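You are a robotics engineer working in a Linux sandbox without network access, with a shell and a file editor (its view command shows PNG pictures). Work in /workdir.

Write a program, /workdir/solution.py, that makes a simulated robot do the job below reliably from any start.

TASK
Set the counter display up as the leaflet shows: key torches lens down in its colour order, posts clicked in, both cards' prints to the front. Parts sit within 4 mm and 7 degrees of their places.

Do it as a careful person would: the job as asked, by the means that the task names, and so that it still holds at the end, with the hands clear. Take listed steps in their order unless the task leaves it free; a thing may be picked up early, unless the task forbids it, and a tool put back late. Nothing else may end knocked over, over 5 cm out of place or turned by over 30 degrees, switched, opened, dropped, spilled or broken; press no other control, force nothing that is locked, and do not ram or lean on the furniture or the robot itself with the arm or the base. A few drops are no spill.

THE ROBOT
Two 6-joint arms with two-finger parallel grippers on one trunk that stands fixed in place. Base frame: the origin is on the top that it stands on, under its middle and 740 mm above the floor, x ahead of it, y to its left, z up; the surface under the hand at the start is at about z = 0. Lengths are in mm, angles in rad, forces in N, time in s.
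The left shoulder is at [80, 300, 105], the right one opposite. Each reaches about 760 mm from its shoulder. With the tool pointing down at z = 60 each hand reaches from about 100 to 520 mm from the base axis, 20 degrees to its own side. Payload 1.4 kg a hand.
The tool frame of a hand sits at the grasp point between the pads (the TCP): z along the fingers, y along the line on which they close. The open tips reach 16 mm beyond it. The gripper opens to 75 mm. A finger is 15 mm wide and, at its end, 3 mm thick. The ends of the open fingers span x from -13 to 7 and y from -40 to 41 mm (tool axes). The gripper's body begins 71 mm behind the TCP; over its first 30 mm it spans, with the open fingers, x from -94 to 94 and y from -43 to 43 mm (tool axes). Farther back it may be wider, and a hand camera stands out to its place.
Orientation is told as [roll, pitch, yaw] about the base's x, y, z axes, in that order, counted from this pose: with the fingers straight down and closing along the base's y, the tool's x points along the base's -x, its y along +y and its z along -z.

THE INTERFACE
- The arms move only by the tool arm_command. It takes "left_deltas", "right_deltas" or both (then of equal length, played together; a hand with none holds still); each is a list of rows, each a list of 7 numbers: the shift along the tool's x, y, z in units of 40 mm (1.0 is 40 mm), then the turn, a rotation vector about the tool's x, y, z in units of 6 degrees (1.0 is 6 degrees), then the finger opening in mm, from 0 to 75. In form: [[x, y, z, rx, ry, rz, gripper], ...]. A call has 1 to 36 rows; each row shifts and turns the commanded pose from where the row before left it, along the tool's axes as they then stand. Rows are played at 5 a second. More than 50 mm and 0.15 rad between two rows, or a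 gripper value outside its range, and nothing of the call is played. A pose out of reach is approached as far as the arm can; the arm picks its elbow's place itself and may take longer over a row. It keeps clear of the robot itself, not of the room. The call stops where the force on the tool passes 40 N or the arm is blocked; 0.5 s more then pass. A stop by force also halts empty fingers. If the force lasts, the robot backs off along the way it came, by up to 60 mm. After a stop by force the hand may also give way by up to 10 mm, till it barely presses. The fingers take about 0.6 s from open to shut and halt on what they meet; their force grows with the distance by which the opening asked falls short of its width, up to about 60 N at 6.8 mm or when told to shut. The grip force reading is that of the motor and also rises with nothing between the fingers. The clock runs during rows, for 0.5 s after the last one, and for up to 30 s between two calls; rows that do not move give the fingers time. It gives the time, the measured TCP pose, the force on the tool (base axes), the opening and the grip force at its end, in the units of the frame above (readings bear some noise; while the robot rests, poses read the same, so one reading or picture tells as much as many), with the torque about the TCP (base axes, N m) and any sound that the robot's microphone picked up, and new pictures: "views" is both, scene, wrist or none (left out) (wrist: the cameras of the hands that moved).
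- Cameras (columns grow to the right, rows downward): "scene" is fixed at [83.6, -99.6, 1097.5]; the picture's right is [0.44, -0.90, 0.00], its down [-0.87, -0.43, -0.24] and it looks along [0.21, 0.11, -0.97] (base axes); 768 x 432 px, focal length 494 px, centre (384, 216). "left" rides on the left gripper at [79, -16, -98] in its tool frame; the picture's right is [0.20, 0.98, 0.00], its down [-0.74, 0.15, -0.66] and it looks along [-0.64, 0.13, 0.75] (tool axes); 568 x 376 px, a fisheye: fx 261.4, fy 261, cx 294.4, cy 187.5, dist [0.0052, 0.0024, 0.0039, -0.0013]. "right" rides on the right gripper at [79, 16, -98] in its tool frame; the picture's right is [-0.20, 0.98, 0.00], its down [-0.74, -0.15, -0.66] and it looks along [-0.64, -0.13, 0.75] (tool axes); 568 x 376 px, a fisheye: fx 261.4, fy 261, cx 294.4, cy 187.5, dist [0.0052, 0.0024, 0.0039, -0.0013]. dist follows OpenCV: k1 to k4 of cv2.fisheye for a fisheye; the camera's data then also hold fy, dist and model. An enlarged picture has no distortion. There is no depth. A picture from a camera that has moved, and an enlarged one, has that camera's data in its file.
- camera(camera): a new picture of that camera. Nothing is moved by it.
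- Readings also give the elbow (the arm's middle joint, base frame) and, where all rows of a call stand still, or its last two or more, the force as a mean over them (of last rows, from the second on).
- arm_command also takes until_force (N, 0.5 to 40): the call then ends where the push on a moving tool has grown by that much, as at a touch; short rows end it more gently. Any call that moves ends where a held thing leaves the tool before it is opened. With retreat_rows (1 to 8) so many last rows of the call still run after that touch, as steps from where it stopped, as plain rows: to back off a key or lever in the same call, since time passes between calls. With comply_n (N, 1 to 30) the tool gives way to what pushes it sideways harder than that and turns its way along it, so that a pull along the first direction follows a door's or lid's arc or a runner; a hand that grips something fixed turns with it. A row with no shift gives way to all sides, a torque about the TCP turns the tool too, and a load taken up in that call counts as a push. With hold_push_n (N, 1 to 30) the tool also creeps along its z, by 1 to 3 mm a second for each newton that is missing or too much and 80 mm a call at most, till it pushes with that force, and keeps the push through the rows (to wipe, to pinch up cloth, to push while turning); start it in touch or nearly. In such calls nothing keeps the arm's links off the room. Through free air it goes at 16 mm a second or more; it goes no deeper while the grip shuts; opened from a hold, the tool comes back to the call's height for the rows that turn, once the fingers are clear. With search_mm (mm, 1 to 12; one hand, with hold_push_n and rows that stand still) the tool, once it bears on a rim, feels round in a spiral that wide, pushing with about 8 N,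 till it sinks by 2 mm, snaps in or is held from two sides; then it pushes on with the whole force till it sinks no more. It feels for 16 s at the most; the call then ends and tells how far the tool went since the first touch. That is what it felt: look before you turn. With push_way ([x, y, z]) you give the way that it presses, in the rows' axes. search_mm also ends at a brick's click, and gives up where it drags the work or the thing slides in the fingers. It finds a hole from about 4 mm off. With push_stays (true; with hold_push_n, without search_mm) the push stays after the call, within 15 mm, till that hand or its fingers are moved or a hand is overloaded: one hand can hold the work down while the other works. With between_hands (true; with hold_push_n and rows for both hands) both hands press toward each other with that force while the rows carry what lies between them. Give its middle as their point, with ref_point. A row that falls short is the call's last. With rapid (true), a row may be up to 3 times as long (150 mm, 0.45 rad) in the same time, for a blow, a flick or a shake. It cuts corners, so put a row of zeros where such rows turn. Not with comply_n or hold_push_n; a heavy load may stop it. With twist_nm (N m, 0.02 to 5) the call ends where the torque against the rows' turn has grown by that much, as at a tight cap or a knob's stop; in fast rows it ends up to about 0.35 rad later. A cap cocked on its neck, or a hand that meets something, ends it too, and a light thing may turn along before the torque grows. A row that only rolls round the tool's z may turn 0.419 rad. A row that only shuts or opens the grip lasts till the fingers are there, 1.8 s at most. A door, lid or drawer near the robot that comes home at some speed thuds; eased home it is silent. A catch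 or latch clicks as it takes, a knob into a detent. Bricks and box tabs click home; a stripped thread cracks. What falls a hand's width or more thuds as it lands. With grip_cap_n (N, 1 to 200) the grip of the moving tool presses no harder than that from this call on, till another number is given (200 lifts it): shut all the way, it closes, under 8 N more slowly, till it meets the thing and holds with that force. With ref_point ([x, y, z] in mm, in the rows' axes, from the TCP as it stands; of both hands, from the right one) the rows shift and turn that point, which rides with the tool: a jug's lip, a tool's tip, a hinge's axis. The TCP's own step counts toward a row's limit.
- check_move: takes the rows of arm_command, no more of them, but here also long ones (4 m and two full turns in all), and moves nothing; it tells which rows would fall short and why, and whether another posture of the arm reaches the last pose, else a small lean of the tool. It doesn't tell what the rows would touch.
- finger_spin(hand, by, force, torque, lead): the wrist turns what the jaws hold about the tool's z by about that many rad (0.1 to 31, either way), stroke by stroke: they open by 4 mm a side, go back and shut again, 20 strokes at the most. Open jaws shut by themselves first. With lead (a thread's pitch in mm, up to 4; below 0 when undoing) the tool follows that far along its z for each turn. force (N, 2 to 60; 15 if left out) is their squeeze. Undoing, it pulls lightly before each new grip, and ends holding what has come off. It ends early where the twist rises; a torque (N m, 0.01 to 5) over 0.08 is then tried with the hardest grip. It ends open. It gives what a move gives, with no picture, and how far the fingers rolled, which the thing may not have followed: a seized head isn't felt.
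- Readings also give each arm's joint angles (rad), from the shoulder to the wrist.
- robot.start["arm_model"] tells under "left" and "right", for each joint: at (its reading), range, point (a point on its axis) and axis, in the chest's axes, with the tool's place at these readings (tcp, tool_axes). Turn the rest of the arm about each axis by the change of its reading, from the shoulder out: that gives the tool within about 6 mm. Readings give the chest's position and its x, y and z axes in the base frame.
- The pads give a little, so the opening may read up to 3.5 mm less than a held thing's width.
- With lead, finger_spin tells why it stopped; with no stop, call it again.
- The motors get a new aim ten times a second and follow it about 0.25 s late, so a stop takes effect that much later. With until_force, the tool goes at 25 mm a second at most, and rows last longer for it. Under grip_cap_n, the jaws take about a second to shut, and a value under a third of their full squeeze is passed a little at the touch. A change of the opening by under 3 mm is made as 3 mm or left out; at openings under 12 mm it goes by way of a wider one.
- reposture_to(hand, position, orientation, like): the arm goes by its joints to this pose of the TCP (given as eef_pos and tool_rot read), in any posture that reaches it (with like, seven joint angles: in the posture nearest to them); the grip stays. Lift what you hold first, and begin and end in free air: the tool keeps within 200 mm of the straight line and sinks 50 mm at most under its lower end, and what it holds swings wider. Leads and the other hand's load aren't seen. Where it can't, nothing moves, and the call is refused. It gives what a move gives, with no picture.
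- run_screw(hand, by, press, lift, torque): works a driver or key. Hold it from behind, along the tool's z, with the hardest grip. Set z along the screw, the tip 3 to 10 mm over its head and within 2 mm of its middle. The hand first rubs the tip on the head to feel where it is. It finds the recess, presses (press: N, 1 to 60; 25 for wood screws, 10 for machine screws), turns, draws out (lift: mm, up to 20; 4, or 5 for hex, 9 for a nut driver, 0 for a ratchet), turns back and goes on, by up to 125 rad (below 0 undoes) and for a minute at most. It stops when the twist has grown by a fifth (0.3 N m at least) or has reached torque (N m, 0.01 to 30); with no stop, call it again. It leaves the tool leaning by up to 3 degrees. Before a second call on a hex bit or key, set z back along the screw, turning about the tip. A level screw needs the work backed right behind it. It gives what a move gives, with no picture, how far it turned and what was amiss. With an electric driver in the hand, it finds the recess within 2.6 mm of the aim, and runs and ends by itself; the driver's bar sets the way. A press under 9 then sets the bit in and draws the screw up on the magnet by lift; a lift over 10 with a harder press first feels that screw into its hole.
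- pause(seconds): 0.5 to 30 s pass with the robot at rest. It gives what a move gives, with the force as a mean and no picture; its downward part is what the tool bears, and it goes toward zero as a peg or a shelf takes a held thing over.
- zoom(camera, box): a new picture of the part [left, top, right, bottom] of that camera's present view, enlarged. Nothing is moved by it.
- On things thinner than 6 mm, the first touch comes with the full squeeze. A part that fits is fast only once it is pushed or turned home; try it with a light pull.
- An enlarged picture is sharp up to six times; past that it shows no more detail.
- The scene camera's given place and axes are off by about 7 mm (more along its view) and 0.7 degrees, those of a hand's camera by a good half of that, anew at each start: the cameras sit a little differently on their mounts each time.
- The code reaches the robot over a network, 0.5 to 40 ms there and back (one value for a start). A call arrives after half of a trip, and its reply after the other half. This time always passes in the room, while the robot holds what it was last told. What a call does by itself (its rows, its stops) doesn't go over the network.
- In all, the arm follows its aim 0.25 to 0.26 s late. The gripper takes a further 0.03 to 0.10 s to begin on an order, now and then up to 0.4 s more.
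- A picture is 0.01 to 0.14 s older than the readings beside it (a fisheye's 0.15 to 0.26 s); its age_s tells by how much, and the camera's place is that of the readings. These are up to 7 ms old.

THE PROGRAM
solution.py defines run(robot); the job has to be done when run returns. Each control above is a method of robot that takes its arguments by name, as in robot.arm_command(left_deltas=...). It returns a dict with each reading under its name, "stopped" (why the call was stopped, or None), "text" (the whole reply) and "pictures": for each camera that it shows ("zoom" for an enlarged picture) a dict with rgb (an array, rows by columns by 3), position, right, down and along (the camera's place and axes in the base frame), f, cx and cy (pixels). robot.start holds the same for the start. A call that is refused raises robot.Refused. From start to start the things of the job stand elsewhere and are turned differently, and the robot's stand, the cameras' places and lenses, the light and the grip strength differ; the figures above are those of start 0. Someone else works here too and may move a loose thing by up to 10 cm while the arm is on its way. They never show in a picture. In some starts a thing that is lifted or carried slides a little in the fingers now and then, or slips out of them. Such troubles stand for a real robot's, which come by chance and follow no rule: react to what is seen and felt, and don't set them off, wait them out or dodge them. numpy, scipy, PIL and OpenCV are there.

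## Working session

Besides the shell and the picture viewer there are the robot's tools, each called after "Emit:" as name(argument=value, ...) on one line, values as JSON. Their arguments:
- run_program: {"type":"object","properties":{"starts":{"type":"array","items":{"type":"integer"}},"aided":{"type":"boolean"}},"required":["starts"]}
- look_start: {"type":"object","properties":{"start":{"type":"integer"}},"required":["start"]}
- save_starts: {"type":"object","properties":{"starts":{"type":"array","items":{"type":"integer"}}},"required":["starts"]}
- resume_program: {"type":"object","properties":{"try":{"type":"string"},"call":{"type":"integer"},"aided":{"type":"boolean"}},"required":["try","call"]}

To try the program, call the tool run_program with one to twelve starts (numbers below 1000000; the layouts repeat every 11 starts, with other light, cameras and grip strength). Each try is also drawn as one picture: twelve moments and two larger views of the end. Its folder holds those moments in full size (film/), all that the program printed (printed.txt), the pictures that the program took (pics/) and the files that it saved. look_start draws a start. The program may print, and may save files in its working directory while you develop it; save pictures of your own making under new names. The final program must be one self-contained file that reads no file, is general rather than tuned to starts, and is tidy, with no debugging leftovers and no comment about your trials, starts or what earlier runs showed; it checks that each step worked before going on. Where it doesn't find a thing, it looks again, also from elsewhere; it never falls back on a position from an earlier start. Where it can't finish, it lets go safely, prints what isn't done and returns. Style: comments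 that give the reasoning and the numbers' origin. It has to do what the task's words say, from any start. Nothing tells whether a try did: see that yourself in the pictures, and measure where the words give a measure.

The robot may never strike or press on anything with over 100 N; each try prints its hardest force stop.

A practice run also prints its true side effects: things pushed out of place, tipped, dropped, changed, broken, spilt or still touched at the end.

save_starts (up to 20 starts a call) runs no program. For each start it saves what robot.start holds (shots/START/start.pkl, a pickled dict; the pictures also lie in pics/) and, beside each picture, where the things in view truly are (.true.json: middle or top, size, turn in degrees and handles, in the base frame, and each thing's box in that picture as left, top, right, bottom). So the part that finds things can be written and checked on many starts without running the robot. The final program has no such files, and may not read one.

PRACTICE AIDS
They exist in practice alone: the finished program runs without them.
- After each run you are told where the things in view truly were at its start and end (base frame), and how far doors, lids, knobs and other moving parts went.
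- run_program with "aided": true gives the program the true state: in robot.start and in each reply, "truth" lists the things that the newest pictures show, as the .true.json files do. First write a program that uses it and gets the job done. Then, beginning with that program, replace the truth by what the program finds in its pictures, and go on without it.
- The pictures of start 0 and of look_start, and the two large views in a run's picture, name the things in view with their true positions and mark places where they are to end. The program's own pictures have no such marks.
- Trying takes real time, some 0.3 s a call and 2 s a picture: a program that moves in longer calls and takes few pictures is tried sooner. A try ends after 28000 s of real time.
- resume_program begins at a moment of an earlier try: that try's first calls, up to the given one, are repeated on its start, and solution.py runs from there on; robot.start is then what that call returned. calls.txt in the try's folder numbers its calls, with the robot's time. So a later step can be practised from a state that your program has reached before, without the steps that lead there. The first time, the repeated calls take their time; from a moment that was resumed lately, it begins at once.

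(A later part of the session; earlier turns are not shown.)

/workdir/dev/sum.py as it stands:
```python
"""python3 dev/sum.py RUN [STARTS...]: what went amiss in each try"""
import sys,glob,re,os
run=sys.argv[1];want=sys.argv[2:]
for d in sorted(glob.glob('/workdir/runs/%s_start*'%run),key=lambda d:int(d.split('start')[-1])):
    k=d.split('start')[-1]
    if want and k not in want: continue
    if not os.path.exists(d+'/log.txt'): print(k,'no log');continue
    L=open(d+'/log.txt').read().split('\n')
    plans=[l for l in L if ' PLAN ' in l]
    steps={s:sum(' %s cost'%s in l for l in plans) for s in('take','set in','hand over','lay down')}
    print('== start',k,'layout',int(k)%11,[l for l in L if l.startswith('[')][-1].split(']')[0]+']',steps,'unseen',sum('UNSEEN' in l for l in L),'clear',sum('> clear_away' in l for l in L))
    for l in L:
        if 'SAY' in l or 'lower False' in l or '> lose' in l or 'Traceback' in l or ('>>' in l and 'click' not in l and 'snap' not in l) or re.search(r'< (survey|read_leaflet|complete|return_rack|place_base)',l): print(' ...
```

```bash
cd /workdir; python3 dev/sum.py 038 | cut -c1-150
```

```text
== start 143 layout 0 [312 c816 1930s] {'take': 18, 'set in': 16, 'hand over': 9, 'lay down': 1} unseen 3 clear 1
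    [119 c272 574s]   >> arm_command stopped in row 7 (left hand): the held thing left the tool; the commanded pose is now the measured one ['stopped 
    [119 c272 574s] SAY the red torch has left the left hand; trying again
    [119 c272 574s] > lose red torch
== start 144 layout 1 [313 c852 2151s] {'take': 17, 'set in': 16, 'hand over': 9, 'lay down': 1} unseen 6 clear 0
== start 145 layout 2 [356 c961 2222s] {'take': 16, 'set in': 16, 'hand over': 9, 'lay down': 0} unseen 7 clear 0
    [52 c71 263s] > lose tall step
    [165 c356 759s] < lower False
    [281 c721 1574s] < lower False
    [298 c791 1932s] < lower False
== start 146 layout 3 [291 c757 1731s] {'take': 16, 'set in': 16, 'hand over': 8, 'lay down': 0} unseen 6 clear 0
== start 147 layout 4 [443 c999 2694s] {'take': 18, 'set in': 16, 'hand over': 8, 'lay down': 2} unseen 6 clear 1
    [65 c121 356s]   >> arm_command stopped in row 36 (left hand): the held thing left the tool; the commanded pose is now the measured one ['stopped 
    [65 c121 356s] SAY the low step has left the left hand; trying again
== start 148 layout 5 [592 c1203 2821s] {'take': 19, 'set in': 16, 'hand over': 8, 'lay down': 0} unseen 18 clear 1
    [81 c161 430s]   >> arm_command stopped in row 5 (right hand): the held thing left the tool; the commanded pose is now the measured one ['stopped 
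    [81 c161 430s] SAY the tall step has left the right hand; trying again
    [81 c161 430s] > lose tall step
    [157 c263 749s] SAY not found: tall step; trying again
    [186 c304 917s]   >> arm_command None ['the right upper arm leant on something, up to 7 N']
    [235 c391 1154s]   >> arm_command stopped in row 1 (left hand): the force on the tool passed its limit at 40 N (the readings are from after the st
    [235 c392 1155s]   >> arm_command None ['stops so far: 1, the hardest at 40 N']
    [235 c393 1155s]   >> arm_command None ['stops so far: 1, the hardest at 40 N']
    [235 c394 1156s]   >> arm_command None ['stops so far: 1, the hardest at 40 N']
    [236 c395 1158s] SAY the left arm stopped short: stopped in row 1 (left hand): the force on the tool passed its limit at 40 N (the readings are fr
    [236 c396 1165s]   >> arm_command None ['stops so far: 1, the hardest at 40 N']
    [237 c398 1167s]   >> arm_command None ['stops so far: 1, the hardest at 40 N']
    [238 c400 1169s]   >> arm_command None ['stops so far: 1, the hardest at 40 N']
    [238 c401 1170s]   >> arm_command None ['stops so far: 1, the hardest at 40 N']
    [238 c402 1171s]   >> arm_command None ['stops so far: 1, the hardest at 40 N']
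    [239 c404 1177s]   >> arm_command None ['stops so far: 1, the hardest at 40 N']
    [240 c406 1180s]   >> arm_command None ['stops so far: 1, the hardest at 40 N']
    [240 c407 1183s]   >> arm_command None ['stops so far: 1, the hardest at 40 N']
    [241 c409 1185s]   >> arm_command None ['stops so far: 1, the hardest at 40 N']
    [242 c411 1187s]   >> arm_command None ['stops so far: 1, the hardest at 40 N']
    [242 c412 1188s]   >> arm_command None ['stops so far: 1, the hardest at 40 N']
    [242 c413 1189s]   >> arm_command None ['stops so far: 1, the hardest at 40 N']
    [242 c414 1190s]   >> arm_command None ['stops so far: 1, the hardest at 40 N']
    [242 c415 1191s]   >> arm_command None ['stops so far: 1, the hardest at 40 N']
    [242 c416 1192s]   >> arm_command None ['stops so far: 1, the hardest at 40 N']
    [243 c418 1198s]   >> arm_command None ['stops so far: 1, the hardest at 40 N']
    [243 c419 1200s]   >> arm_command None ['stops so far: 1, the hardest at 40 N']
    [245 c422 1216s]   >> arm_command None ['stops so far: 1, the hardest at 40 N']
    [245 c423 1220s]   >> arm_command None ['stops so far: 1, the hardest at 40 N']
    [245 c424 1221s]   >> arm_command None ['stops so far: 1, the hardest at 40 N']
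    [247 c427 1226s]   >> arm_command None ['stops so far: 1, the hardest at 40 N']
    [247 c428 1226s]   >> arm_command None ['stops so far: 1, the hardest at 40 N']
    [247 c429 1227s]   >> arm_command None ['stops so far: 1, the hardest at 40 N']
    [249 c432 1233s]   >> arm_command None ['stops so far: 1, the hardest at 40 N']
    [249 c433 1234s]   >> arm_command None ['stops so far: 1, the hardest at 40 N']
    [249 c434 1235s]   >> arm_command None ['stops so far: 1, the hardest at 40 N']
    [249 c435 1236s]   >> arm_command None ['stops so far: 1, the hardest at 40 N']
    [249 c436 1236s]   >> arm_command None ['stops so far: 1, the hardest at 40 N']
    [249 c437 1238s]   >> arm_command None ['stops so far: 1, the hardest at 40 N']
    [249 c438 1240s]   >> arm_command None ['stops so far: 1, the hardest at 40 N']
    [251 c441 1252s]   >> arm_command None ['stops so far: 1, the hardest at 40 N']
    [252 c443 1254s]   >> arm_command None ['stops so far: 1, the hardest at 40 N']
    [253 c445 1256s]   >> arm_command None ['stops so far: 1, the hardest at 40 N']
    [253 c446 1257s]   >> arm_command None ['stops so far: 1, the hardest at 40 N']
    [253 c447 1258s]   >> arm_command None ['stops so far: 1, the hardest at 40 N']
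    [254 c449 1264s]   >> arm_command None ['stops so far: 1, the hardest at 40 N']
    [255 c451 1268s]   >> arm_command None ['stops so far: 1, the hardest at 40 N']
    [256 c453 1270s]   >> arm_command None ['stops so far: 1, the hardest at 40 N']
    [257 c455 1273s]   >> arm_command None ['stops so far: 1, the hardest at 40 N']
    [257 c456 1274s]   >> arm_command None ['stops so far: 1, the hardest at 40 N']
    [257 c457 1276s]   >> arm_command None ['stops so far: 1, the hardest at 40 N']
    [257 c458 1276s]   >> arm_command None ['stops so far: 1, the hardest at 40 N']
    [257 c459 1279s]   >> arm_command None ['stops so far: 1, the hardest at 40 N']
    [258 c461 1285s]   >> arm_command None ['stops so far: 1, the hardest at 40 N']
    [258 c462 1287s]   >> arm_command None ['stops so far: 1, the hardest at 40 N']
    [260 c465 1293s]   >> arm_command None ['stops so far: 1, the hardest at 40 N']
    [260 c466 1297s]   >> arm_command None ['stops so far: 1, the hardest at 40 N']
    [260 c467 1297s]   >> arm_command None ['stops so far: 1, the hardest at 40 N']
    [262 c470 1304s]   >> arm_command None ['stops so far: 1, the hardest at 40 N']
    [262 c471 1305s]   >> arm_command None ['stops so far: 1, the hardest at 40 N']
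    [264 c474 1315s]   >> arm_command None ['stops so far: 1, the hardest at 40 N']
    [264 c475 1316s]   >> arm_command None ['stops so far: 1, the hardest at 40 N']
    [264 c476 1318s]   >> arm_command None ['stops so far: 1, the hardest at 40 N']
    [264 c477 1319s]   >> arm_command None ['stops so far: 1, the hardest at 40 N']
    [264 c478 1320s]   >> arm_command None ['stops so far: 1, the hardest at 40 N']
    [264 c479 1322s]   >> arm_command None ['stops so far: 1, the hardest at 40 N']
    [266 c482 1342s]   >> arm_command None ['stops so far: 1, the hardest at 40 N']
    [267 c484 1344s]   >> arm_command None ['stops so far: 1, the hardest at 40 N']
    [268 c486 1347s]   >> arm_command None ['stops so far: 1, the hardest at 40 N']
    [268 c487 1347s]   >> arm_command None ['stops so far: 1, the hardest at 40 N']
    [268 c488 1347s]   >> arm_command None ['stops so far: 1, the hardest at 40 N']
    [268 c489 1348s]   >> arm_command None ['stops so far: 1, the hardest at 40 N']
    [268 c490 1349s]   >> arm_command None ['stops so far: 1, the hardest at 40 N']
    [269 c492 1357s]   >> arm_command None ['stops so far: 1, the hardest at 40 N']
    [270 c494 1360s]   >> arm_command None ['stops so far: 1, the hardest at 40 N']
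    [270 c495 1363s]   >> arm_command None ['stops so far: 1, the hardest at 40 N']
    [271 c497 1367s]   >> arm_command None ['stops so far: 1, the hardest at 40 N']
    [272 c499 1370s]   >> arm_command None ['stops so far: 1, the hardest at 40 N']
    [272 c500 1371s]   >> arm_command None ['stops so far: 1, the hardest at 40 N']
    [272 c501 1372s]   >> arm_command None ['stops so far: 1, the hardest at 40 N']
    [272 c502 1373s]   >> arm_command None ['stops so far: 1, the hardest at 40 N']
    [272 c503 1374s]   >> arm_command None ['stops so far: 1, the hardest at 40 N']
    [272 c504 1376s]   >> arm_command None ['stops so far: 1, the hardest at 40 N']
    [273 c506 1381s]   >> arm_command None ['stops so far: 1, the hardest at 40 N']
    [273 c507 1384s]   >> arm_command None ['stops so far: 1, the hardest at 40 N']
    [275 c510 1389s]   >> arm_command None ['stops so far: 1, the hardest at 40 N']
    [275 c511 1390s]   >> arm_command None ['stops so far: 1, the hardest at 40 N']
    [275 c512 1393s]   >> arm_command None ['stops so far: 1, the hardest at 40 N']
    [277 c515 1401s]   >> arm_command None ['stops so far: 1, the hardest at 40 N']
    [279 c518 1409s]   >> arm_command None ['stops so far: 1, the hardest at 40 N']
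    [279 c519 1409s]   >> arm_command None ['stops so far: 1, the hardest at 40 N']
    [279 c520 1410s]   >> arm_command None ['stops so far: 1, the hardest at 40 N']
    [279 c521 1411s]   >> arm_command None ['stops so far: 1, the hardest at 40 N']
    [279 c522 1412s]   >> arm_command None ['stops so far: 1, the hardest at 40 N']
    [279 c523 1412s]   >> arm_command None ['stops so far: 1, the hardest at 40 N']
    [279 c524 1414s]   >> arm_command None ['stops so far: 1, the hardest at 40 N']
    [281 c527 1430s]   >> arm_command None ['stops so far: 1, the hardest at 40 N']
    [282 c529 1432s]   >> arm_command None ['stops so far: 1, the hardest at 40 N']
    [282 c530 1432s]   >> arm_command None ['stops so far: 1, the hardest at 40 N']
    [283 c532 1434s]   >> arm_command None ['stops so far: 1, the hardest at 40 N']
    [283 c533 1435s]   >> arm_command None ['stops so far: 1, the hardest at 40 N']
    [283 c534 1436s]   >> arm_command None ['stops so far: 1, the hardest at 40 N']
    [283 c535 1437s]   >> arm_command None ['stops so far: 1, the hardest at 40 N']
    [284 c537 1445s]   >> arm_command None ['stops so far: 1, the hardest at 40 N']
    [285 c539 1448s]   >> arm_command None ['stops so far: 1, the hardest at 40 N']
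    [285 c540 1454s]   >> arm_command None ['stops so far: 1, the hardest at 40 N']
    [286 c542 1457s]   >> arm_command None ['stops so far: 1, the hardest at 40 N']
    [287 c544 1460s]   >> arm_command None ['stops so far: 1, the hardest at 40 N']
    [287 c545 1461s]   >> arm_command None ['stops so far: 1, the hardest at 40 N']
    [287 c546 1463s]   >> arm_command None ['stops so far: 1, the hardest at 40 N']
    [287 c547 1464s]   >> arm_command None ['stops so far: 1, the hardest at 40 N']
    [287 c548 1464s]   >> arm_command None ['stops so far: 1, the hardest at 40 N']
    [287 c549 1467s]   >> arm_command None ['stops so far: 1, the hardest at 40 N']
    [288 c551 1473s]   >> arm_command None ['stops so far: 1, the hardest at 40 N']
    [288 c552 1476s]   >> arm_command None ['stops so far: 1, the hardest at 40 N']
    [290 c555 1490s]   >> arm_command None ['stops so far: 1, the hardest at 40 N']
    [290 c556 1493s]   >> arm_command None ['stops so far: 1, the hardest at 40 N']
    [290 c557 1494s]   >> arm_command None ['stops so far: 1, the hardest at 40 N']
    [292 c560 1502s]   >> arm_command None ['stops so far: 1, the hardest at 40 N']
    [292 c561 1502s]   >> arm_command None ['stops so far: 1, the hardest at 40 N']
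    [292 c562 1503s]   >> arm_command None ['stops so far: 1, the hardest at 40 N']
    [292 c563 1504s]   >> arm_command None ['stops so far: 1, the hardest at 40 N']
    [292 c564 1504s]   >> arm_command None ['stops so far: 1, the hardest at 40 N']
    [294 c567 1511s]   >> arm_command None ['stops so far: 1, the hardest at 40 N']
    [294 c568 1512s]   >> arm_command None ['stops so far: 1, the hardest at 40 N']
    [294 c569 1513s]   >> arm_command None ['stops so far: 1, the hardest at 40 N']
    [294 c570 1513s]   >> arm_command None ['stops so far: 1, the hardest at 40 N']
    [294 c571 1514s]   >> arm_command None ['stops so far: 1, the hardest at 40 N']
    [294 c572 1515s]   >> arm_command None ['stops so far: 1, the hardest at 40 N']
    [294 c573 1516s]   >> arm_command None ['stops so far: 1, the hardest at 40 N']
    [294 c574 1517s]   >> arm_command None ['stops so far: 1, the hardest at 40 N']
    [294 c575 1518s]   >> arm_command None ['stops so far: 1, the hardest at 40 N']
    [294 c576 1520s]   >> arm_command None ['stops so far: 1, the hardest at 40 N']
    [296 c579 1538s]   >> arm_command None ['stops so far: 1, the hardest at 40 N']
    [297 c581 1540s]   >> arm_command None ['stops so far: 1, the hardest at 40 N']
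    [298 c583 1542s]   >> arm_command None ['stops so far: 1, the hardest at 40 N']
    [298 c584 1543s]   >> arm_command None ['stops so far: 1, the hardest at 40 N']
    [298 c585 1544s]   >> arm_command None ['stops so far: 1, the hardest at 40 N']
    [299 c587 1550s]   >> arm_command None ['stops so far: 1, the hardest at 40 N']
    [299 c588 1553s]   >> arm_command None ['stops so far: 1, the hardest at 40 N']
    [300 c590 1555s]   >> arm_command None ['stops so far: 1, the hardest at 40 N']
    [300 c591 1556s]   >> arm_command None ['stops so far: 1, the hardest at 40 N']
    [300 c592 1560s]   >> arm_command None ['stops so far: 1, the hardest at 40 N']
    [301 c594 1563s]   >> arm_command None ['stops so far: 1, the hardest at 40 N']
    [302 c596 1566s]   >> arm_command None ['stops so far: 1, the hardest at 40 N']
    [302 c597 1566s]   >> arm_command None ['stops so far: 1, the hardest at 40 N']
    [302 c598 1567s]   >> arm_command None ['stops so far: 1, the hardest at 40 N']
    [302 c599 1569s]   >> arm_command None ['stops so far: 1, the hardest at 40 N']
    [302 c600 1570s]   >> arm_command None ['stops so far: 1, the hardest at 40 N']
    [302 c601 1571s]   >> arm_command None ['stops so far: 1, the hardest at 40 N']
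    [302 c602 1573s]   >> arm_command None ['stops so far: 1, the hardest at 40 N']
    [303 c604 1579s]   >> arm_command None ['stops so far: 1, the hardest at 40 N']
    [303 c605 1585s]   >> arm_command None ['stops so far: 1, the hardest at 40 N']
    [305 c608 1592s]   >> arm_command None ['stops so far: 1, the hardest at 40 N']
    [305 c609 1596s]   >> arm_command None ['stops so far: 1, the hardest at 40 N']
    [305 c610 1597s]   >> arm_command None ['stops so far: 1, the hardest at 40 N']
    [307 c613 1602s]   >> arm_command None ['stops so far: 1, the hardest at 40 N']
    [309 c616 1607s]   >> arm_command None ['stops so far: 1, the hardest at 40 N']
    [309 c617 1608s]   >> arm_command None ['stops so far: 1, the hardest at 40 N']
    [309 c618 1609s]   >> arm_command None ['stops so far: 1, the hardest at 40 N']
    [309 c619 1609s]   >> arm_command None ['stops so far: 1, the hardest at 40 N']
    [309 c620 1610s]   >> arm_command None ['stops so far: 1, the hardest at 40 N']
< truncated lines 179-325 >
...ar: 1, the hardest at 40 N']
    [446 c903 2254s]   >> arm_command None ['stops so far: 1, the hardest at 40 N']
    [446 c904 2257s]   >> arm_command None ['stops so far: 1, the hardest at 40 N']
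    [446 c905 2259s]   >> arm_command None ['stops so far: 1, the hardest at 40 N']
    [446 c907 2266s]   >> arm_command None ['stops so far: 1, the hardest at 40 N']
    [446 c908 2267s]   >> arm_command None ['stops so far: 1, the hardest at 40 N']
    [446 c909 2268s]   >> arm_command None ['stops so far: 1, the hardest at 40 N']
    [446 c910 2269s]   >> arm_command None ['stops so far: 1, the hardest at 40 N']
    [448 c913 2273s]   >> arm_command None ['stops so far: 1, the hardest at 40 N']
    [448 c914 2274s]   >> arm_command None ['stops so far: 1, the hardest at 40 N']
    [448 c915 2274s]   >> arm_command None ['stops so far: 1, the hardest at 40 N']
    [449 c917 2276s]   >> arm_command None ['stops so far: 1, the hardest at 40 N']
    [449 c918 2276s]   >> arm_command None ['stops so far: 1, the hardest at 40 N']
    [449 c919 2277s]   >> arm_command None ['stops so far: 1, the hardest at 40 N']
    [449 c920 2277s]   >> arm_command None ['stops so far: 1, the hardest at 40 N']
    [449 c921 2278s]   >> arm_command None ['stops so far: 1, the hardest at 40 N']
    [449 c922 2279s]   >> arm_command None ['stops so far: 1, the hardest at 40 N']
    [450 c924 2283s]   >> arm_command None ['stops so far: 1, the hardest at 40 N']
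    [451 c926 2286s]   >> arm_command None ['stops so far: 1, the hardest at 40 N']
    [451 c927 2290s]   >> arm_command None ['stops so far: 1, the hardest at 40 N']
    [451 c928 2290s]   >> arm_command None ['stops so far: 1, the hardest at 40 N']
    [453 c931 2295s]   >> arm_command None ['stops so far: 1, the hardest at 40 N']
    [455 c934 2300s]   >> arm_command None ['stops so far: 1, the hardest at 40 N']
    [455 c935 2301s]   >> arm_command None ['stops so far: 1, the hardest at 40 N']
    [455 c936 2301s]   >> arm_command None ['stops so far: 1, the hardest at 40 N']
    [455 c937 2302s]   >> arm_command None ['stops so far: 1, the hardest at 40 N']
    [455 c938 2302s]   >> arm_command None ['stops so far: 1, the hardest at 40 N']
    [455 c939 2303s]   >> arm_command None ['stops so far: 1, the hardest at 40 N']
    [455 c940 2306s]   >> arm_command None ['stops so far: 1, the hardest at 40 N']
    [455 c941 2307s]   >> arm_command None ['stops so far: 1, the hardest at 40 N']
    [455 c942 2308s]   >> arm_command None ['stops so far: 1, the hardest at 40 N']
    [455 c943 2309s]   >> arm_command None ['stops so far: 1, the hardest at 40 N']
    [455 c944 2310s]   >> arm_command None ['stops so far: 1, the hardest at 40 N']
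    [455 c945 2311s]   >> arm_command None ['stops so far: 1, the hardest at 40 N']
    [455 c946 2313s]   >> arm_command None ['stops so far: 1, the hardest at 40 N']
    [455 c947 2314s]   >> arm_command None ['stops so far: 1, the hardest at 40 N']
    [455 c948 2322s]   >> arm_command None ['stops so far: 1, the hardest at 40 N']
    [455 c950 2331s]   >> arm_command None ['stops so far: 1, the hardest at 40 N']
    [455 c951 2332s]   >> arm_command None ['stops so far: 1, the hardest at 40 N']
    [455 c952 2333s]   >> arm_command None ['stops so far: 1, the hardest at 40 N']
    [455 c953 2334s]   >> arm_command None ['stops so far: 1, the hardest at 40 N']
    [457 c956 2353s]   >> arm_command None ['stops so far: 1, the hardest at 40 N']
    [458 c958 2355s]   >> arm_command None ['stops so far: 1, the hardest at 40 N']
    [459 c960 2358s]   >> arm_command None ['stops so far: 1, the hardest at 40 N']
    [459 c961 2358s]   >> arm_command None ['stops so far: 1, the hardest at 40 N']
    [459 c962 2359s]   >> arm_command None ['stops so far: 1, the hardest at 40 N']
    [459 c963 2359s]   >> arm_command None ['stops so far: 1, the hardest at 40 N']
    [459 c964 2361s]   >> arm_command None ['stops so far: 1, the hardest at 40 N']
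    [459 c965 2362s]   >> arm_command None ['stops so far: 1, the hardest at 40 N']
    [460 c967 2367s]   >> arm_command None ['stops so far: 1, the hardest at 40 N']
    [462 c970 2372s]   >> arm_command None ['stops so far: 1, the hardest at 40 N']
    [462 c971 2377s]   >> arm_command None ['stops so far: 1, the hardest at 40 N']
    [462 c972 2378s]   >> arm_command None ['stops so far: 1, the hardest at 40 N']
    [464 c975 2384s]   >> arm_command None ['stops so far: 1, the hardest at 40 N']
    [464 c976 2384s]   >> arm_command None ['stops so far: 1, the hardest at 40 N']
    [464 c977 2385s]   >> arm_command None ['stops so far: 1, the hardest at 40 N']
    [466 c980 2391s]   >> arm_command None ['stops so far: 1, the hardest at 40 N']
    [466 c981 2392s]   >> arm_command None ['stops so far: 1, the hardest at 40 N']
    [466 c982 2393s]   >> arm_command None ['stops so far: 1, the hardest at 40 N']
    [466 c983 2394s]   >> arm_command None ['stops so far: 1, the hardest at 40 N']
    [466 c984 2396s]   >> arm_command None ['stops so far: 1, the hardest at 40 N']
    [466 c985 2398s]   >> arm_command None ['stops so far: 1, the hardest at 40 N']
    [466 c986 2401s]   >> arm_command None ['stops so far: 1, the hardest at 40 N']
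    [466 c987 2403s]   >> arm_command None ['stops so far: 1, the hardest at 40 N']
    [466 c988 2405s]   >> arm_command None ['stops so far: 1, the hardest at 40 N']
    [466 c989 2406s]   >> arm_command None ['stops so far: 1, the hardest at 40 N']
    [466 c990 2407s]   >> arm_command None ['stops so far: 1, the hardest at 40 N']
    [466 c991 2409s]   >> arm_command None ['stops so far: 1, the hardest at 40 N']
    [468 c994 2417s]   >> arm_command None ['stops so far: 1, the hardest at 40 N']
    [468 c995 2419s]   >> arm_command None ['stops so far: 1, the hardest at 40 N']
    [469 c997 2420s]   >> arm_command None ['stops so far: 1, the hardest at 40 N']
    [470 c999 2422s]   >> arm_command None ['stops so far: 1, the hardest at 40 N']
    [470 c1000 2423s]   >> arm_command None ['stops so far: 1, the hardest at 40 N']
    [470 c1001 2425s]   >> arm_command None ['stops so far: 1, the hardest at 40 N']
    [471 c1003 2431s]   >> arm_command None ['stops so far: 1, the hardest at 40 N']
    [473 c1006 2437s]   >> arm_command None ['stops so far: 1, the hardest at 40 N']
    [473 c1007 2442s]   >> arm_command None ['stops so far: 1, the hardest at 40 N']
    [473 c1008 2443s]   >> arm_command None ['stops so far: 1, the hardest at 40 N']
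    [475 c1011 2447s]   >> arm_command None ['stops so far: 1, the hardest at 40 N']
    [477 c1014 2451s]   >> arm_command None ['stops so far: 1, the hardest at 40 N']
    [477 c1015 2452s]   >> arm_command None ['stops so far: 1, the hardest at 40 N']
    [477 c1016 2454s]   >> arm_command None ['stops so far: 1, the hardest at 40 N']
    [477 c1017 2456s]   >> arm_command None ['stops so far: 1, the hardest at 40 N']
    [477 c1018 2457s]   >> arm_command None ['stops so far: 1, the hardest at 40 N']
    [477 c1019 2458s]   >> arm_command None ['stops so far: 1, the hardest at 40 N']
    [477 c1020 2459s]   >> arm_command None ['stops so far: 1, the hardest at 40 N']
    [479 c1023 2464s]   >> arm_command None ['stops so far: 1, the hardest at 40 N']
    [479 c1024 2467s]   >> arm_command None ['stops so far: 1, the hardest at 40 N']
    [480 c1026 2469s]   >> arm_command None ['stops so far: 1, the hardest at 40 N']
    [481 c1028 2471s]   >> arm_command None ['stops so far: 1, the hardest at 40 N']
    [481 c1029 2471s]   >> arm_command None ['stops so far: 1, the hardest at 40 N']
    [481 c1030 2472s]   >> arm_command None ['stops so far: 1, the hardest at 40 N']
    [481 c1031 2473s]   >> arm_command None ['stops so far: 1, the hardest at 40 N']
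    [481 c1032 2475s]   >> arm_command None ['stops so far: 1, the hardest at 40 N']
    [482 c1034 2480s]   >> arm_command None ['stops so far: 1, the hardest at 40 N']
    [484 c1037 2483s]   >> arm_command None ['stops so far: 1, the hardest at 40 N']
    [484 c1038 2488s]   >> arm_command None ['stops so far: 1, the hardest at 40 N']
    [484 c1039 2489s]   >> arm_command None ['stops so far: 1, the hardest at 40 N']
    [486 c1042 2492s]   >> arm_command None ['stops so far: 1, the hardest at 40 N']
    [488 c1045 2497s]   >> arm_command None ['stops so far: 1, the hardest at 40 N']
    [488 c1046 2497s]   >> arm_command None ['stops so far: 1, the hardest at 40 N']
    [488 c1047 2498s]   >> arm_command None ['stops so far: 1, the hardest at 40 N']
    [488 c1048 2499s]   >> arm_command None ['stops so far: 1, the hardest at 40 N']
    [488 c1049 2499s]   >> arm_command None ['stops so far: 1, the hardest at 40 N']
    [488 c1050 2501s]   >> arm_command None ['stops so far: 1, the hardest at 40 N']
    [488 c1051 2503s]   >> arm_command None ['stops so far: 1, the hardest at 40 N']
    [488 c1052 2504s]   >> arm_command None ['stops so far: 1, the hardest at 40 N']
    [488 c1053 2505s]   >> arm_command None ['stops so far: 1, the hardest at 40 N']
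    [488 c1054 2509s]   >> arm_command None ['stops so far: 1, the hardest at 40 N']
    [488 c1055 2510s]   >> arm_command None ['stops so far: 1, the hardest at 40 N']
    [490 c1058 2523s]   >> arm_command None ['stops so far: 1, the hardest at 40 N']
    [491 c1060 2525s]   >> arm_command None ['stops so far: 1, the hardest at 40 N']
    [492 c1062 2527s]   >> arm_command None ['stops so far: 1, the hardest at 40 N']
    [492 c1063 2528s]   >> arm_command None ['stops so far: 1, the hardest at 40 N']
    [492 c1064 2530s]   >> arm_command None ['stops so far: 1, the hardest at 40 N']
    [493 c1066 2534s]   >> arm_command None ['stops so far: 1, the hardest at 40 N']
    [495 c1069 2539s]   >> arm_command None ['stops so far: 1, the hardest at 40 N']
    [495 c1070 2544s]   >> arm_command None ['stops so far: 1, the hardest at 40 N']
    [495 c1071 2544s]   >> arm_command None ['stops so far: 1, the hardest at 40 N']
    [497 c1074 2550s]   >> arm_command None ['stops so far: 1, the hardest at 40 N']
    [499 c1077 2556s]   >> arm_command None ['stops so far: 1, the hardest at 40 N']
    [499 c1078 2557s]   >> arm_command None ['stops so far: 1, the hardest at 40 N']
    [499 c1079 2558s]   >> arm_command None ['stops so far: 1, the hardest at 40 N']
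    [499 c1080 2560s]   >> arm_command None ['stops so far: 1, the hardest at 40 N']
    [499 c1081 2562s]   >> arm_command None ['stops so far: 1, the hardest at 40 N']
    [499 c1082 2563s]   >> arm_command None ['stops so far: 1, the hardest at 40 N']
    [499 c1083 2565s]   >> arm_command None ['stops so far: 1, the hardest at 40 N']
    [499 c1084 2569s]   >> arm_command None ['stops so far: 1, the hardest at 40 N']
    [501 c1087 2575s]   >> arm_command None ['stops so far: 1, the hardest at 40 N']
    [518 c1105 2592s]   >> arm_command None ['stops so far: 1, the hardest at 40 N']
    [519 c1107 2600s]   >> arm_command None ['stops so far: 1, the hardest at 40 N']
    [521 c1110 2610s]   >> arm_command None ['stops so far: 1, the hardest at 40 N']
    [522 c1112 2617s]   >> arm_command None ['stops so far: 1, the hardest at 40 N']
    [522 c1113 2619s]   >> arm_command None ['stops so far: 1, the hardest at 40 N']
    [523 c1115 2631s]   >> arm_command None ['stops so far: 1, the hardest at 40 N']
    [525 c1118 2644s]   >> arm_command None ['stops so far: 1, the hardest at 40 N']
    [525 c1119 2647s]   >> arm_command None ['stops so far: 1, the hardest at 40 N']
    [541 c1136 2668s]   >> arm_command None ['stops so far: 1, the hardest at 40 N']
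    [542 c1138 2680s]   >> arm_command None ['stops so far: 1, the hardest at 40 N']
    [542 c1139 2681s]   >> arm_command None ['stops so far: 1, the hardest at 40 N']
    [545 c1143 2696s]   >> arm_command None ['stops so far: 1, the hardest at 40 N']
    [545 c1144 2699s]   >> arm_command None ['stops so far: 1, the hardest at 40 N']
    [547 c1147 2707s]   >> arm_command None ['stops so far: 1, the hardest at 40 N']
    [547 c1148 2708s]   >> arm_command None ['stops so far: 1, the hardest at 40 N']
    [564 c1166 2726s]   >> arm_command None ['stops so far: 1, the hardest at 40 N']
    [565 c1168 2736s]   >> arm_command None ['stops so far: 1, the hardest at 40 N']
    [567 c1171 2747s]   >> arm_command None ['stops so far: 1, the hardest at 40 N']
    [569 c1174 2752s]   >> arm_command None ['stops so far: 1, the hardest at 40 N']
    [586 c1192 2781s]   >> arm_command None ['stops so far: 1, the hardest at 40 N']
    [587 c1194 2793s]   >> arm_command None ['stops so far: 1, the hardest at 40 N']
    [589 c1197 2804s]   >> arm_command None ['stops so far: 1, the hardest at 40 N']
    [590 c1199 2813s]   >> arm_command None ['stops so far: 1, the hardest at 40 N']
    [592 c1202 2818s]   >> arm_command None ['stops so far: 1, the hardest at 40 N']
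    [592 c1203 2821s]   >> arm_command None ['stops so far: 1, the hardest at 40 N']
== start 149 layout 6 [308 c837 2019s] {'take': 19, 'set in': 16, 'hand over': 8, 'lay down': 2} unseen 11 clear 0
    [67 c119 307s] > lose tall step
    [67 c119 307s] SAY the tall step is not where it was; trying again
== start 150 layout 7 [318 c848 2149s] {'take': 17, 'set in': 16, 'hand over': 8, 'lay down': 0} unseen 2 clear 0
    [147 c364 751s]   >> arm_command stopped in row 4 (left hand): the held thing left the tool; the commanded pose is now the measured one ['stopped 
    [147 c364 751s] SAY the red torch has left the left hand; trying again
    [147 c364 751s] > lose red torch
== start 151 layout 8 [315 c853 2207s] {'take': 22, 'set in': 16, 'hand over': 8, 'lay down': 3} unseen 4 clear 0
    [166 c420 1002s] SAY no free way for the left arm; trying again
    [166 c420 1035s] SAY no free way for the left arm; trying again
    [198 c526 1264s]   >> arm_command None ["left hand out of reach, approached as far as the arm can: row 2 (row 2: the arm would meet the robot's bo
    [199 c530 1267s] SAY the left arm stopped short: out of reach; trying again
== start 152 layout 9 [337 c860 2210s] {'take': 18, 'set in': 17, 'hand over': 8, 'lay down': 1} unseen 5 clear 1
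    [275 c722 1707s] > lose cap
    [275 c722 1707s] SAY the cap is not where it was; trying again
    [308 c805 2119s] SAY the pictures disagree on where the price card is; trying again
== start 153 layout 10 [352 c877 2110s] {'take': 17, 'set in': 16, 'hand over': 9, 'lay down': 0} unseen 15 clear 0
    [72 c95 353s] > lose yellow torch
    [79 c106 377s] > lose yellow torch
    [144 c278 674s]   >> arm_command stopped in row 8 (left hand): the held thing left the tool; the commanded pose is now the measured one ['stopped 
    [144 c278 674s] SAY the purple torch has left the left hand; trying again
    [144 c278 674s] > lose purple torch
== start 159 layout 5 [302 c821 2053s] {'take': 16, 'set in': 16, 'hand over': 8, 'lay down': 0} unseen 4 clear 1
```

```bash
cd /workdir; for s in 147 148; do echo == $s; grep -n "low step\|DONE\|> move\|> complete" runs/038_start$s/log.txt | cut -c1-150 | head -70; done
```

```text
== 147
25:[26 c36 165s]   rec right low step [ 259. -106.   12.] True match 0.87 colour 0.86 (256 -107 0 | -0 -0 160)
47:[47 c63 208s]   fit left low step match 0.92 surprise 0 n 300 moved 1.7/0.4
61:[53 c71 219s] low step True (255 -106 0 | 0 -0 160) vs truth [-6.2  1.  -0.5] yaw 179.8 tilt 0
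79:[53 c71 236s] > clear_away low step
80:[53 c71 240s] > move low step left
81:[53 c71 240s] > take left low step
82:[53 c71 240s] > grip left low step
83:[54 c74 249s]   fit left low step match 0.92 surprise 1 n 394 moved 4.2/0.4
86:[55 c77 251s]   fit left low step match 0.91 surprise 0 n 382 moved 0.4/0.0
91:[56 c83 256s]   fit left low step match 0.90 surprise 0 n 372 moved 0.3/0.1
94:[57 c85 280s]   fit left low step match 0.59 surprise 0 n 360 moved 0.2/0.1
95:[57 c85 281s]   fit left low step match 0.93 surprise 1 n 365 moved 2.6/4.7
101:[58 c91 287s]   fit left low step match 0.92 surprise 0 n 417 moved 1.1/0.2
104:[58 c91 304s] > move base right
126:[62 c110 332s] > complete
127:[62 c110 333s] PLAN low step left take cost 0.8 at (306 649 0 | 0 -0 160) (-24 5 27 | 180 24 90)
128:[62 c110 333s] > take left low step
129:[62 c110 333s] > grip left low step
130:[63 c112 336s]   fit left low step match 0.86 surprise 4 n 364 moved 2.9/0.4
131:[63 c112 337s]   fit left low step match 0.91 surprise 1 n 370 moved 3.0/0.3
133:[64 c114 339s]   fit left low step match 0.90 surprise 1 n 317 moved 0.8/0.1
137:[65 c119 343s]   fit left low step match 0.84 surprise 0 n 310 moved 0.1/0.4
138:[65 c119 344s]   fit left low step match 0.85 surprise 0 n 305 moved 0.2/0.4
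140:[65 c119 345s] PLAN low step left set in cost 0.0 at (303 647 24 | 1 -0 160) 
143:[65 c121 356s] < set_in TROUBLE the low step has left the left hand
144:[65 c121 356s] SAY the low step has left the left hand; trying again
149:[67 c124 366s]   fit left low step match 0.94 surprise 1 n 301 moved 0.6/0.4
150:[67 c124 366s] DONE low step miss 2.9 1.2 vs truth [-8.3 -0.6  0.4] yaw 179.6 tilt 2
226:[80 c164 459s] DONE tall step miss 0.5 0.3 vs truth [-5.4 -0.1 -0.5] yaw 179.7 tilt 0
285:[95 c207 544s] DONE green torch miss 0.7 1.6 vs truth [-7.1  0.  -0.2]
367:[115 c271 712s] DONE purple torch miss 0.6 0.7 vs truth [-6.8  0.2 -0.3]
427:[130 c316 803s] DONE red torch miss 0.6 1.1 vs truth [-7.1  0.6 -0.3]
489:[145 c362 889s] DONE yellow torch miss 0.5 1.8 vs truth [-6.2 -1.  -0.8]
553:[160 c406 986s] DONE red torch miss 0.6 1.1 vs truth [-8.3  0.   0.2]
614:[175 c450 1066s] DONE yellow torch miss 0.5 2.6 vs truth [-8.5  0.2 -0.6]
673:[190 c492 1155s] DONE green torch miss 0.2 0.7 vs truth [-8.7 -0.3 -0.8]
737:[205 c535 1254s] DONE purple torch miss 0.8 1.8 vs truth [-9.1 -0.5  0. ]
742:[207 c538 1263s]   fit right low step match 0.84 surprise 0 n 284 moved 0.2/0.1
743:[207 c538 1263s]   fit right low step match 0.84 surprise 0 n 285 moved 0.3/0.2
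758:[219 c552 1305s]   fit left low step match 0.92 surprise 2 n 113 moved 0.9/0.4
761:[221 c555 1322s]   fit left low step match 0.88 surprise 1 n 115 moved 0.7/0.2
762:[221 c555 1322s] DONE low step miss 8.1 1.6 vs truth [-7.7 -2.8 -1. ] yaw 179.5 tilt 2
763:[221 c555 1322s] DONE tall step miss 1.0 0.3 vs truth [-7.6 -1.5 -0.2] yaw -179.7 tilt 0
764:[221 c555 1322s] DONE green torch miss 0.7 1.5 vs truth [-7.2 -1.1  0.3]
765:[221 c555 1322s] DONE purple torch miss 0.6 0.8 vs truth [-7.1 -1.2 -0. ]
766:[221 c555 1322s] DONE red torch miss 0.6 1.1 vs truth [-7.1 -0.4 -0.2]
767:[221 c555 1322s] DONE yellow torch miss 0.5 1.6 vs truth [-7.4 -1.5 -0.4]
768:[221 c555 1322s] DONE red torch miss 0.6 1.1 vs truth [-7.3 -1.2 -0.8]
769:[221 c555 1322s] DONE yellow torch miss 0.5 2.5 vs truth [-7.4 -1.7 -1.4]
770:[221 c555 1322s] DONE green torch miss 0.2 0.8 vs truth [-7.6 -1.7 -1.6]
771:[221 c555 1322s] DONE purple torch miss 0.7 1.5 vs truth [-7.9 -1.6 -0.8]
776:[223 c558 1342s]   fit right low step match 0.82 surprise 1 n 277 moved 0.6/0.2
777:[223 c558 1344s]   fit right low step match 0.81 surprise 0 n 279 moved 0.8/0.7
794:[236 c574 1397s]   fit right low step match 0.83 surprise 2 n 285 moved 1.1/0.2
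795:[236 c574 1399s]   fit right low step match 0.83 surprise 0 n 306 moved 1.3/0.5
798:[238 c578 1417s]   fit right low step match 0.89 surprise 1 n 245 moved 0.5/0.0
799:[238 c578 1417s] DONE low step miss 8.3 1.7 vs truth [-8.9 -1.3 -0.4] yaw 179.2 tilt 2
800:[238 c578 1417s] DONE tall step miss 0.9 0.2 vs truth [-8.5 -0.4 -0.4] yaw -179.9 tilt 0
801:[238 c578 1417s] DONE green torch miss 0.7 1.4 vs truth [-8.1 -0.  -0.1]
802:[238 c578 1417s] DONE purple torch miss 0.6 0.8 vs truth [-8.1 -0.3 -0.3]
803:[238 c578 1417s] DONE red torch miss 0.6 1.1 vs truth [-8.1  0.2 -0.4]
804:[238 c578 1417s] DONE yellow torch miss 0.5 1.3 vs truth [-8.4 -1.  -0.5]
805:[238 c578 1417s] DONE red torch miss 0.6 1.1 vs truth [-8.5  0.4 -0.3]
806:[238 c578 1417s] DONE yellow torch miss 0.5 2.5 vs truth [-8.6 -0.3 -0.9]
807:[238 c578 1417s] DONE green torch miss 0.2 0.9 vs truth [-8.8 -0.5 -1. ]
808:[238 c578 1417s] DONE purple torch miss 0.8 1.5 vs truth [-9.  -0.6 -0.2]
813:[240 c581 1436s]   fit right low step match 0.81 surprise 1 n 259 moved 0.6/0.1
814:[240 c581 1437s]   fit right low step match 0.80 surprise 0 n 248 moved 0.8/0.4
815:[240 c581 1440s]   fit right low step match 0.80 surprise 0 n 271 moved 0.8/0.5
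831:[253 c597 1497s]   fit right low step match 0.88 surprise 0 n 235 moved 0.4/0.0
== 148
25:[30 c43 218s]   rec right low step [ 159. -517.   11.] True match 0.94 colour 0.91 (143 -502 -0 | 0 -0 147)
53:[52 c71 264s]   fit right low step match 0.77 surprise 1 n 439 moved 2.0/0.3
54:[52 c71 265s]   fit right low step match 0.78 surprise 0 n 435 moved 2.0/0.2
55:[52 c71 265s]   fit right low step match 0.76 surprise 0 n 443 moved 2.1/0.3
70:[57 c78 281s] low step True (144 -501 -0 | 0 -0 147) vs truth [-1.2  1.6 -0.5] yaw 179.8 tilt 0
88:[57 c78 283s] > move base right
102:[60 c91 317s] > move cap right
128:[65 c112 346s] > move base right
144:[68 c127 368s] > complete
145:[68 c127 369s] PLAN low step right take cost 0.8 at (144 -502 -0 | 0 -0 147) (-24 -3 28 | 180 12 -90)
146:[68 c127 369s] > take right low step
147:[68 c127 369s] > grip right low step
148:[69 c129 373s]   fit right low step match 0.91 surprise 1 n 404 moved 1.5/0.2
150:[70 c131 375s]   fit right low step match 0.92 surprise 0 n 361 moved 0.2/0.0
154:[71 c136 379s]   fit right low step match 0.90 surprise 2 n 333 moved 1.5/0.1
156:[71 c136 380s] PLAN low step right set in cost 0.0 at (142 -500 27 | -0 -0 147) 
160:[73 c139 388s]   fit right low step match 0.88 surprise 0 n 337 moved 0.5/0.0
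167:[74 c143 397s]   fit left low step match 0.85 surprise 2 n 295 moved 0.9/0.4
168:[74 c143 398s]   fit left low step match 0.87 surprise 0 n 292 moved 1.4/0.6
170:[75 c144 401s]   fit right low step match 0.90 surprise 1 n 322 moved 0.3/0.1
174:[76 c146 404s]   fit left low step match 0.84 surprise 2 n 289 moved 0.5/0.1
175:[76 c146 404s]   fit left low step match 0.83 surprise 0 n 285 moved 1.0/0.5
177:[77 c147 406s]   fit right low step match 0.90 surprise 1 n 330 moved 0.4/0.0
186:[78 c153 414s]   fit left low step match 0.90 surprise 3 n 295 moved 0.6/0.5
189:[79 c154 417s]   fit right low step match 0.87 surprise 1 n 384 moved 0.2/0.2
191:[79 c154 417s] DONE low step miss 0.5 0.4 vs truth [-1.9  2.1 -0.7] yaw -179.8 tilt 0
356:[233 c381 1141s] DONE tall step miss 0.7 0.4 vs truth [-1.7  2.5 -0.7] yaw -179.4 tilt 0
472:[251 c440 1243s] DONE green torch miss 0.8 1.8 vs truth [-1.6  1.9 -0.1]
552:[266 c481 1329s] DONE purple torch miss 0.4 1.2 vs truth [-1.   2.  -0.6]
640:[281 c526 1420s] DONE red torch miss 0.5 0.9 vs truth [-1.7  2.3 -0.6]
743:[296 c578 1526s] DONE yellow torch miss 0.6 1.0 vs truth [-1.4  1.4 -0.6]
838:[311 c627 1620s] DONE red torch miss 0.7 0.9 vs truth [-1.6  1.7 -0. ]
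942:[331 c680 1761s] DONE yellow torch miss 0.4 2.0 vs truth [-1.8  1.3 -0.1]
1027:[346 c723 1862s] DONE green torch miss 0.5 1.7 vs truth [-1.5  1.3 -0.2]
1126:[361 c773 1968s] DONE purple torch miss 0.6 1.7 vs truth [-1.3  1.7 -0.1]
1130:[363 c776 1975s]   fit right low step match 0.91 surprise 1 n 290 moved 0.4/0.1
1147:[375 c790 2006s]   fit right low step match 0.84 surprise 0 n 302 moved 0.3/0.1
1148:[375 c790 2006s]   fit right low step match 0.85 surprise 0 n 304 moved 0.3/0.2
1156:[379 c797 2027s]   fit right low step match 0.92 surprise 0 n 305 moved 0.2/0.1
1157:[379 c797 2027s] DONE low step miss 4.6 8.4 vs truth [-1.5  0.4  0.1] yaw 179.9 tilt 8
1158:[379 c797 2027s] DONE tall step miss 0.8 0.1 vs truth [-1.9  0.4 -0.7] yaw 179.5 tilt 0
1159:[379 c797 2027s] DONE green torch miss 1.0 1.8 vs truth [-1.8  1.  -0. ]
1160:[379 c797 2027s] DONE purple torch miss 0.4 1.2 vs truth [-1.3  1.3 -0.7]
1161:[379 c797 2027s] DONE red torch miss 0.5 1.0 vs truth [-1.9  0.8 -0.7]
1162:[379 c797 2027s] DONE yellow torch miss 0.6 0.9 vs truth [-1.6  1.  -0.6]
1163:[379 c797 2027s] DONE red torch miss 0.7 0.9 vs truth [-1.7  1.4 -0.1]
1164:[379 c797 2027s] DONE yellow torch miss 0.4 1.7 vs truth [-0.9  1.1 -0.1]
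1165:[379 c797 2027s] DONE green torch miss 0.5 1.3 vs truth [-1.6  2.2 -0.2]
1166:[379 c797 2027s] DONE purple torch miss 0.6 1.4 vs truth [-1.3  1.5 -0.1]
1182:[391 c811 2051s]   fit right low step match 0.88 surprise 1 n 288 moved 0.5/0.1
1192:[395 c818 2078s]   fit right low step match 0.87 surprise 0 n 302 moved 0.4/0.1
1200:[398 c824 2093s]   fit right low step match 0.89 surprise 1 n 194 moved 0.6/0.2
1201:[398 c824 2093s] DONE low step miss 5.0 7.4 vs truth [-0.7 -0.3  0.6] yaw -179.9 tilt 8
1202:[398 c824 2093s] DONE tall step miss 1.0 0.3 vs truth [-1.2 -0.1 -0.4] yaw -179.9 tilt 0
1203:[398 c824 2093s] DONE green torch miss 0.9 1.8 vs truth [-1.3 -0.   0.1]
1204:[398 c824 2093s] DONE purple torch miss 0.4 1.3 vs truth [-0.7  0.6 -0.4]
1205:[398 c824 2093s] DONE red torch miss 0.5 1.0 vs truth [-1.2  0.6 -0.4]
1206:[398 c824 2093s] DONE yellow torch miss 0.6 0.9 vs truth [-0.8  1.3 -0.3]
1207:[398 c824 2093s] DONE red torch miss 0.7 0.9 vs truth [-0.8  0.8  0.6]
1208:[398 c824 2093s] DONE yellow torch miss 0.4 1.7 vs truth [0.  0.7 0.5]
1209:[398 c824 2093s] DONE green torch miss 0.5 1.3 vs truth [-0.6  2.   0.4]
1210:[398 c824 2093s] DONE purple torch miss 0.6 1.4 vs truth [-0.3  1.6  0.5]
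1227:[409 c837 2124s]   fit right low step match 0.88 surprise 0 n 310 moved 0.3/0.1
1241:[415 c847 2150s]   fit right low step match 0.89 surprise 0 n 312 moved 0.3/0.1
1248:[418 c852 2162s]   fit right low step match 0.92 surprise 1 n 203 moved 0.9/0.1
1249:[418 c852 2162s] DONE low step miss 4.7 8.0 vs truth [-1.5  0.3  0.4] yaw -180.0 tilt 8
1250:[418 c852 2162s] DONE tall step miss 0.9 0.2 vs truth [-2.   0.7 -0.6] yaw 179.9 tilt 0
1251:[418 c852 2162s] DONE green torch miss 0.9 1.9 vs truth [-2.   0.9 -0.2]
1252:[418 c852 2162s] DONE purple torch miss 0.4 1.2 vs truth [-1.5  1.4 -0.6]
1253:[418 c852 2162s] DONE red torch miss 0.5 1.0 vs truth [-2.   1.3 -0.5]
```

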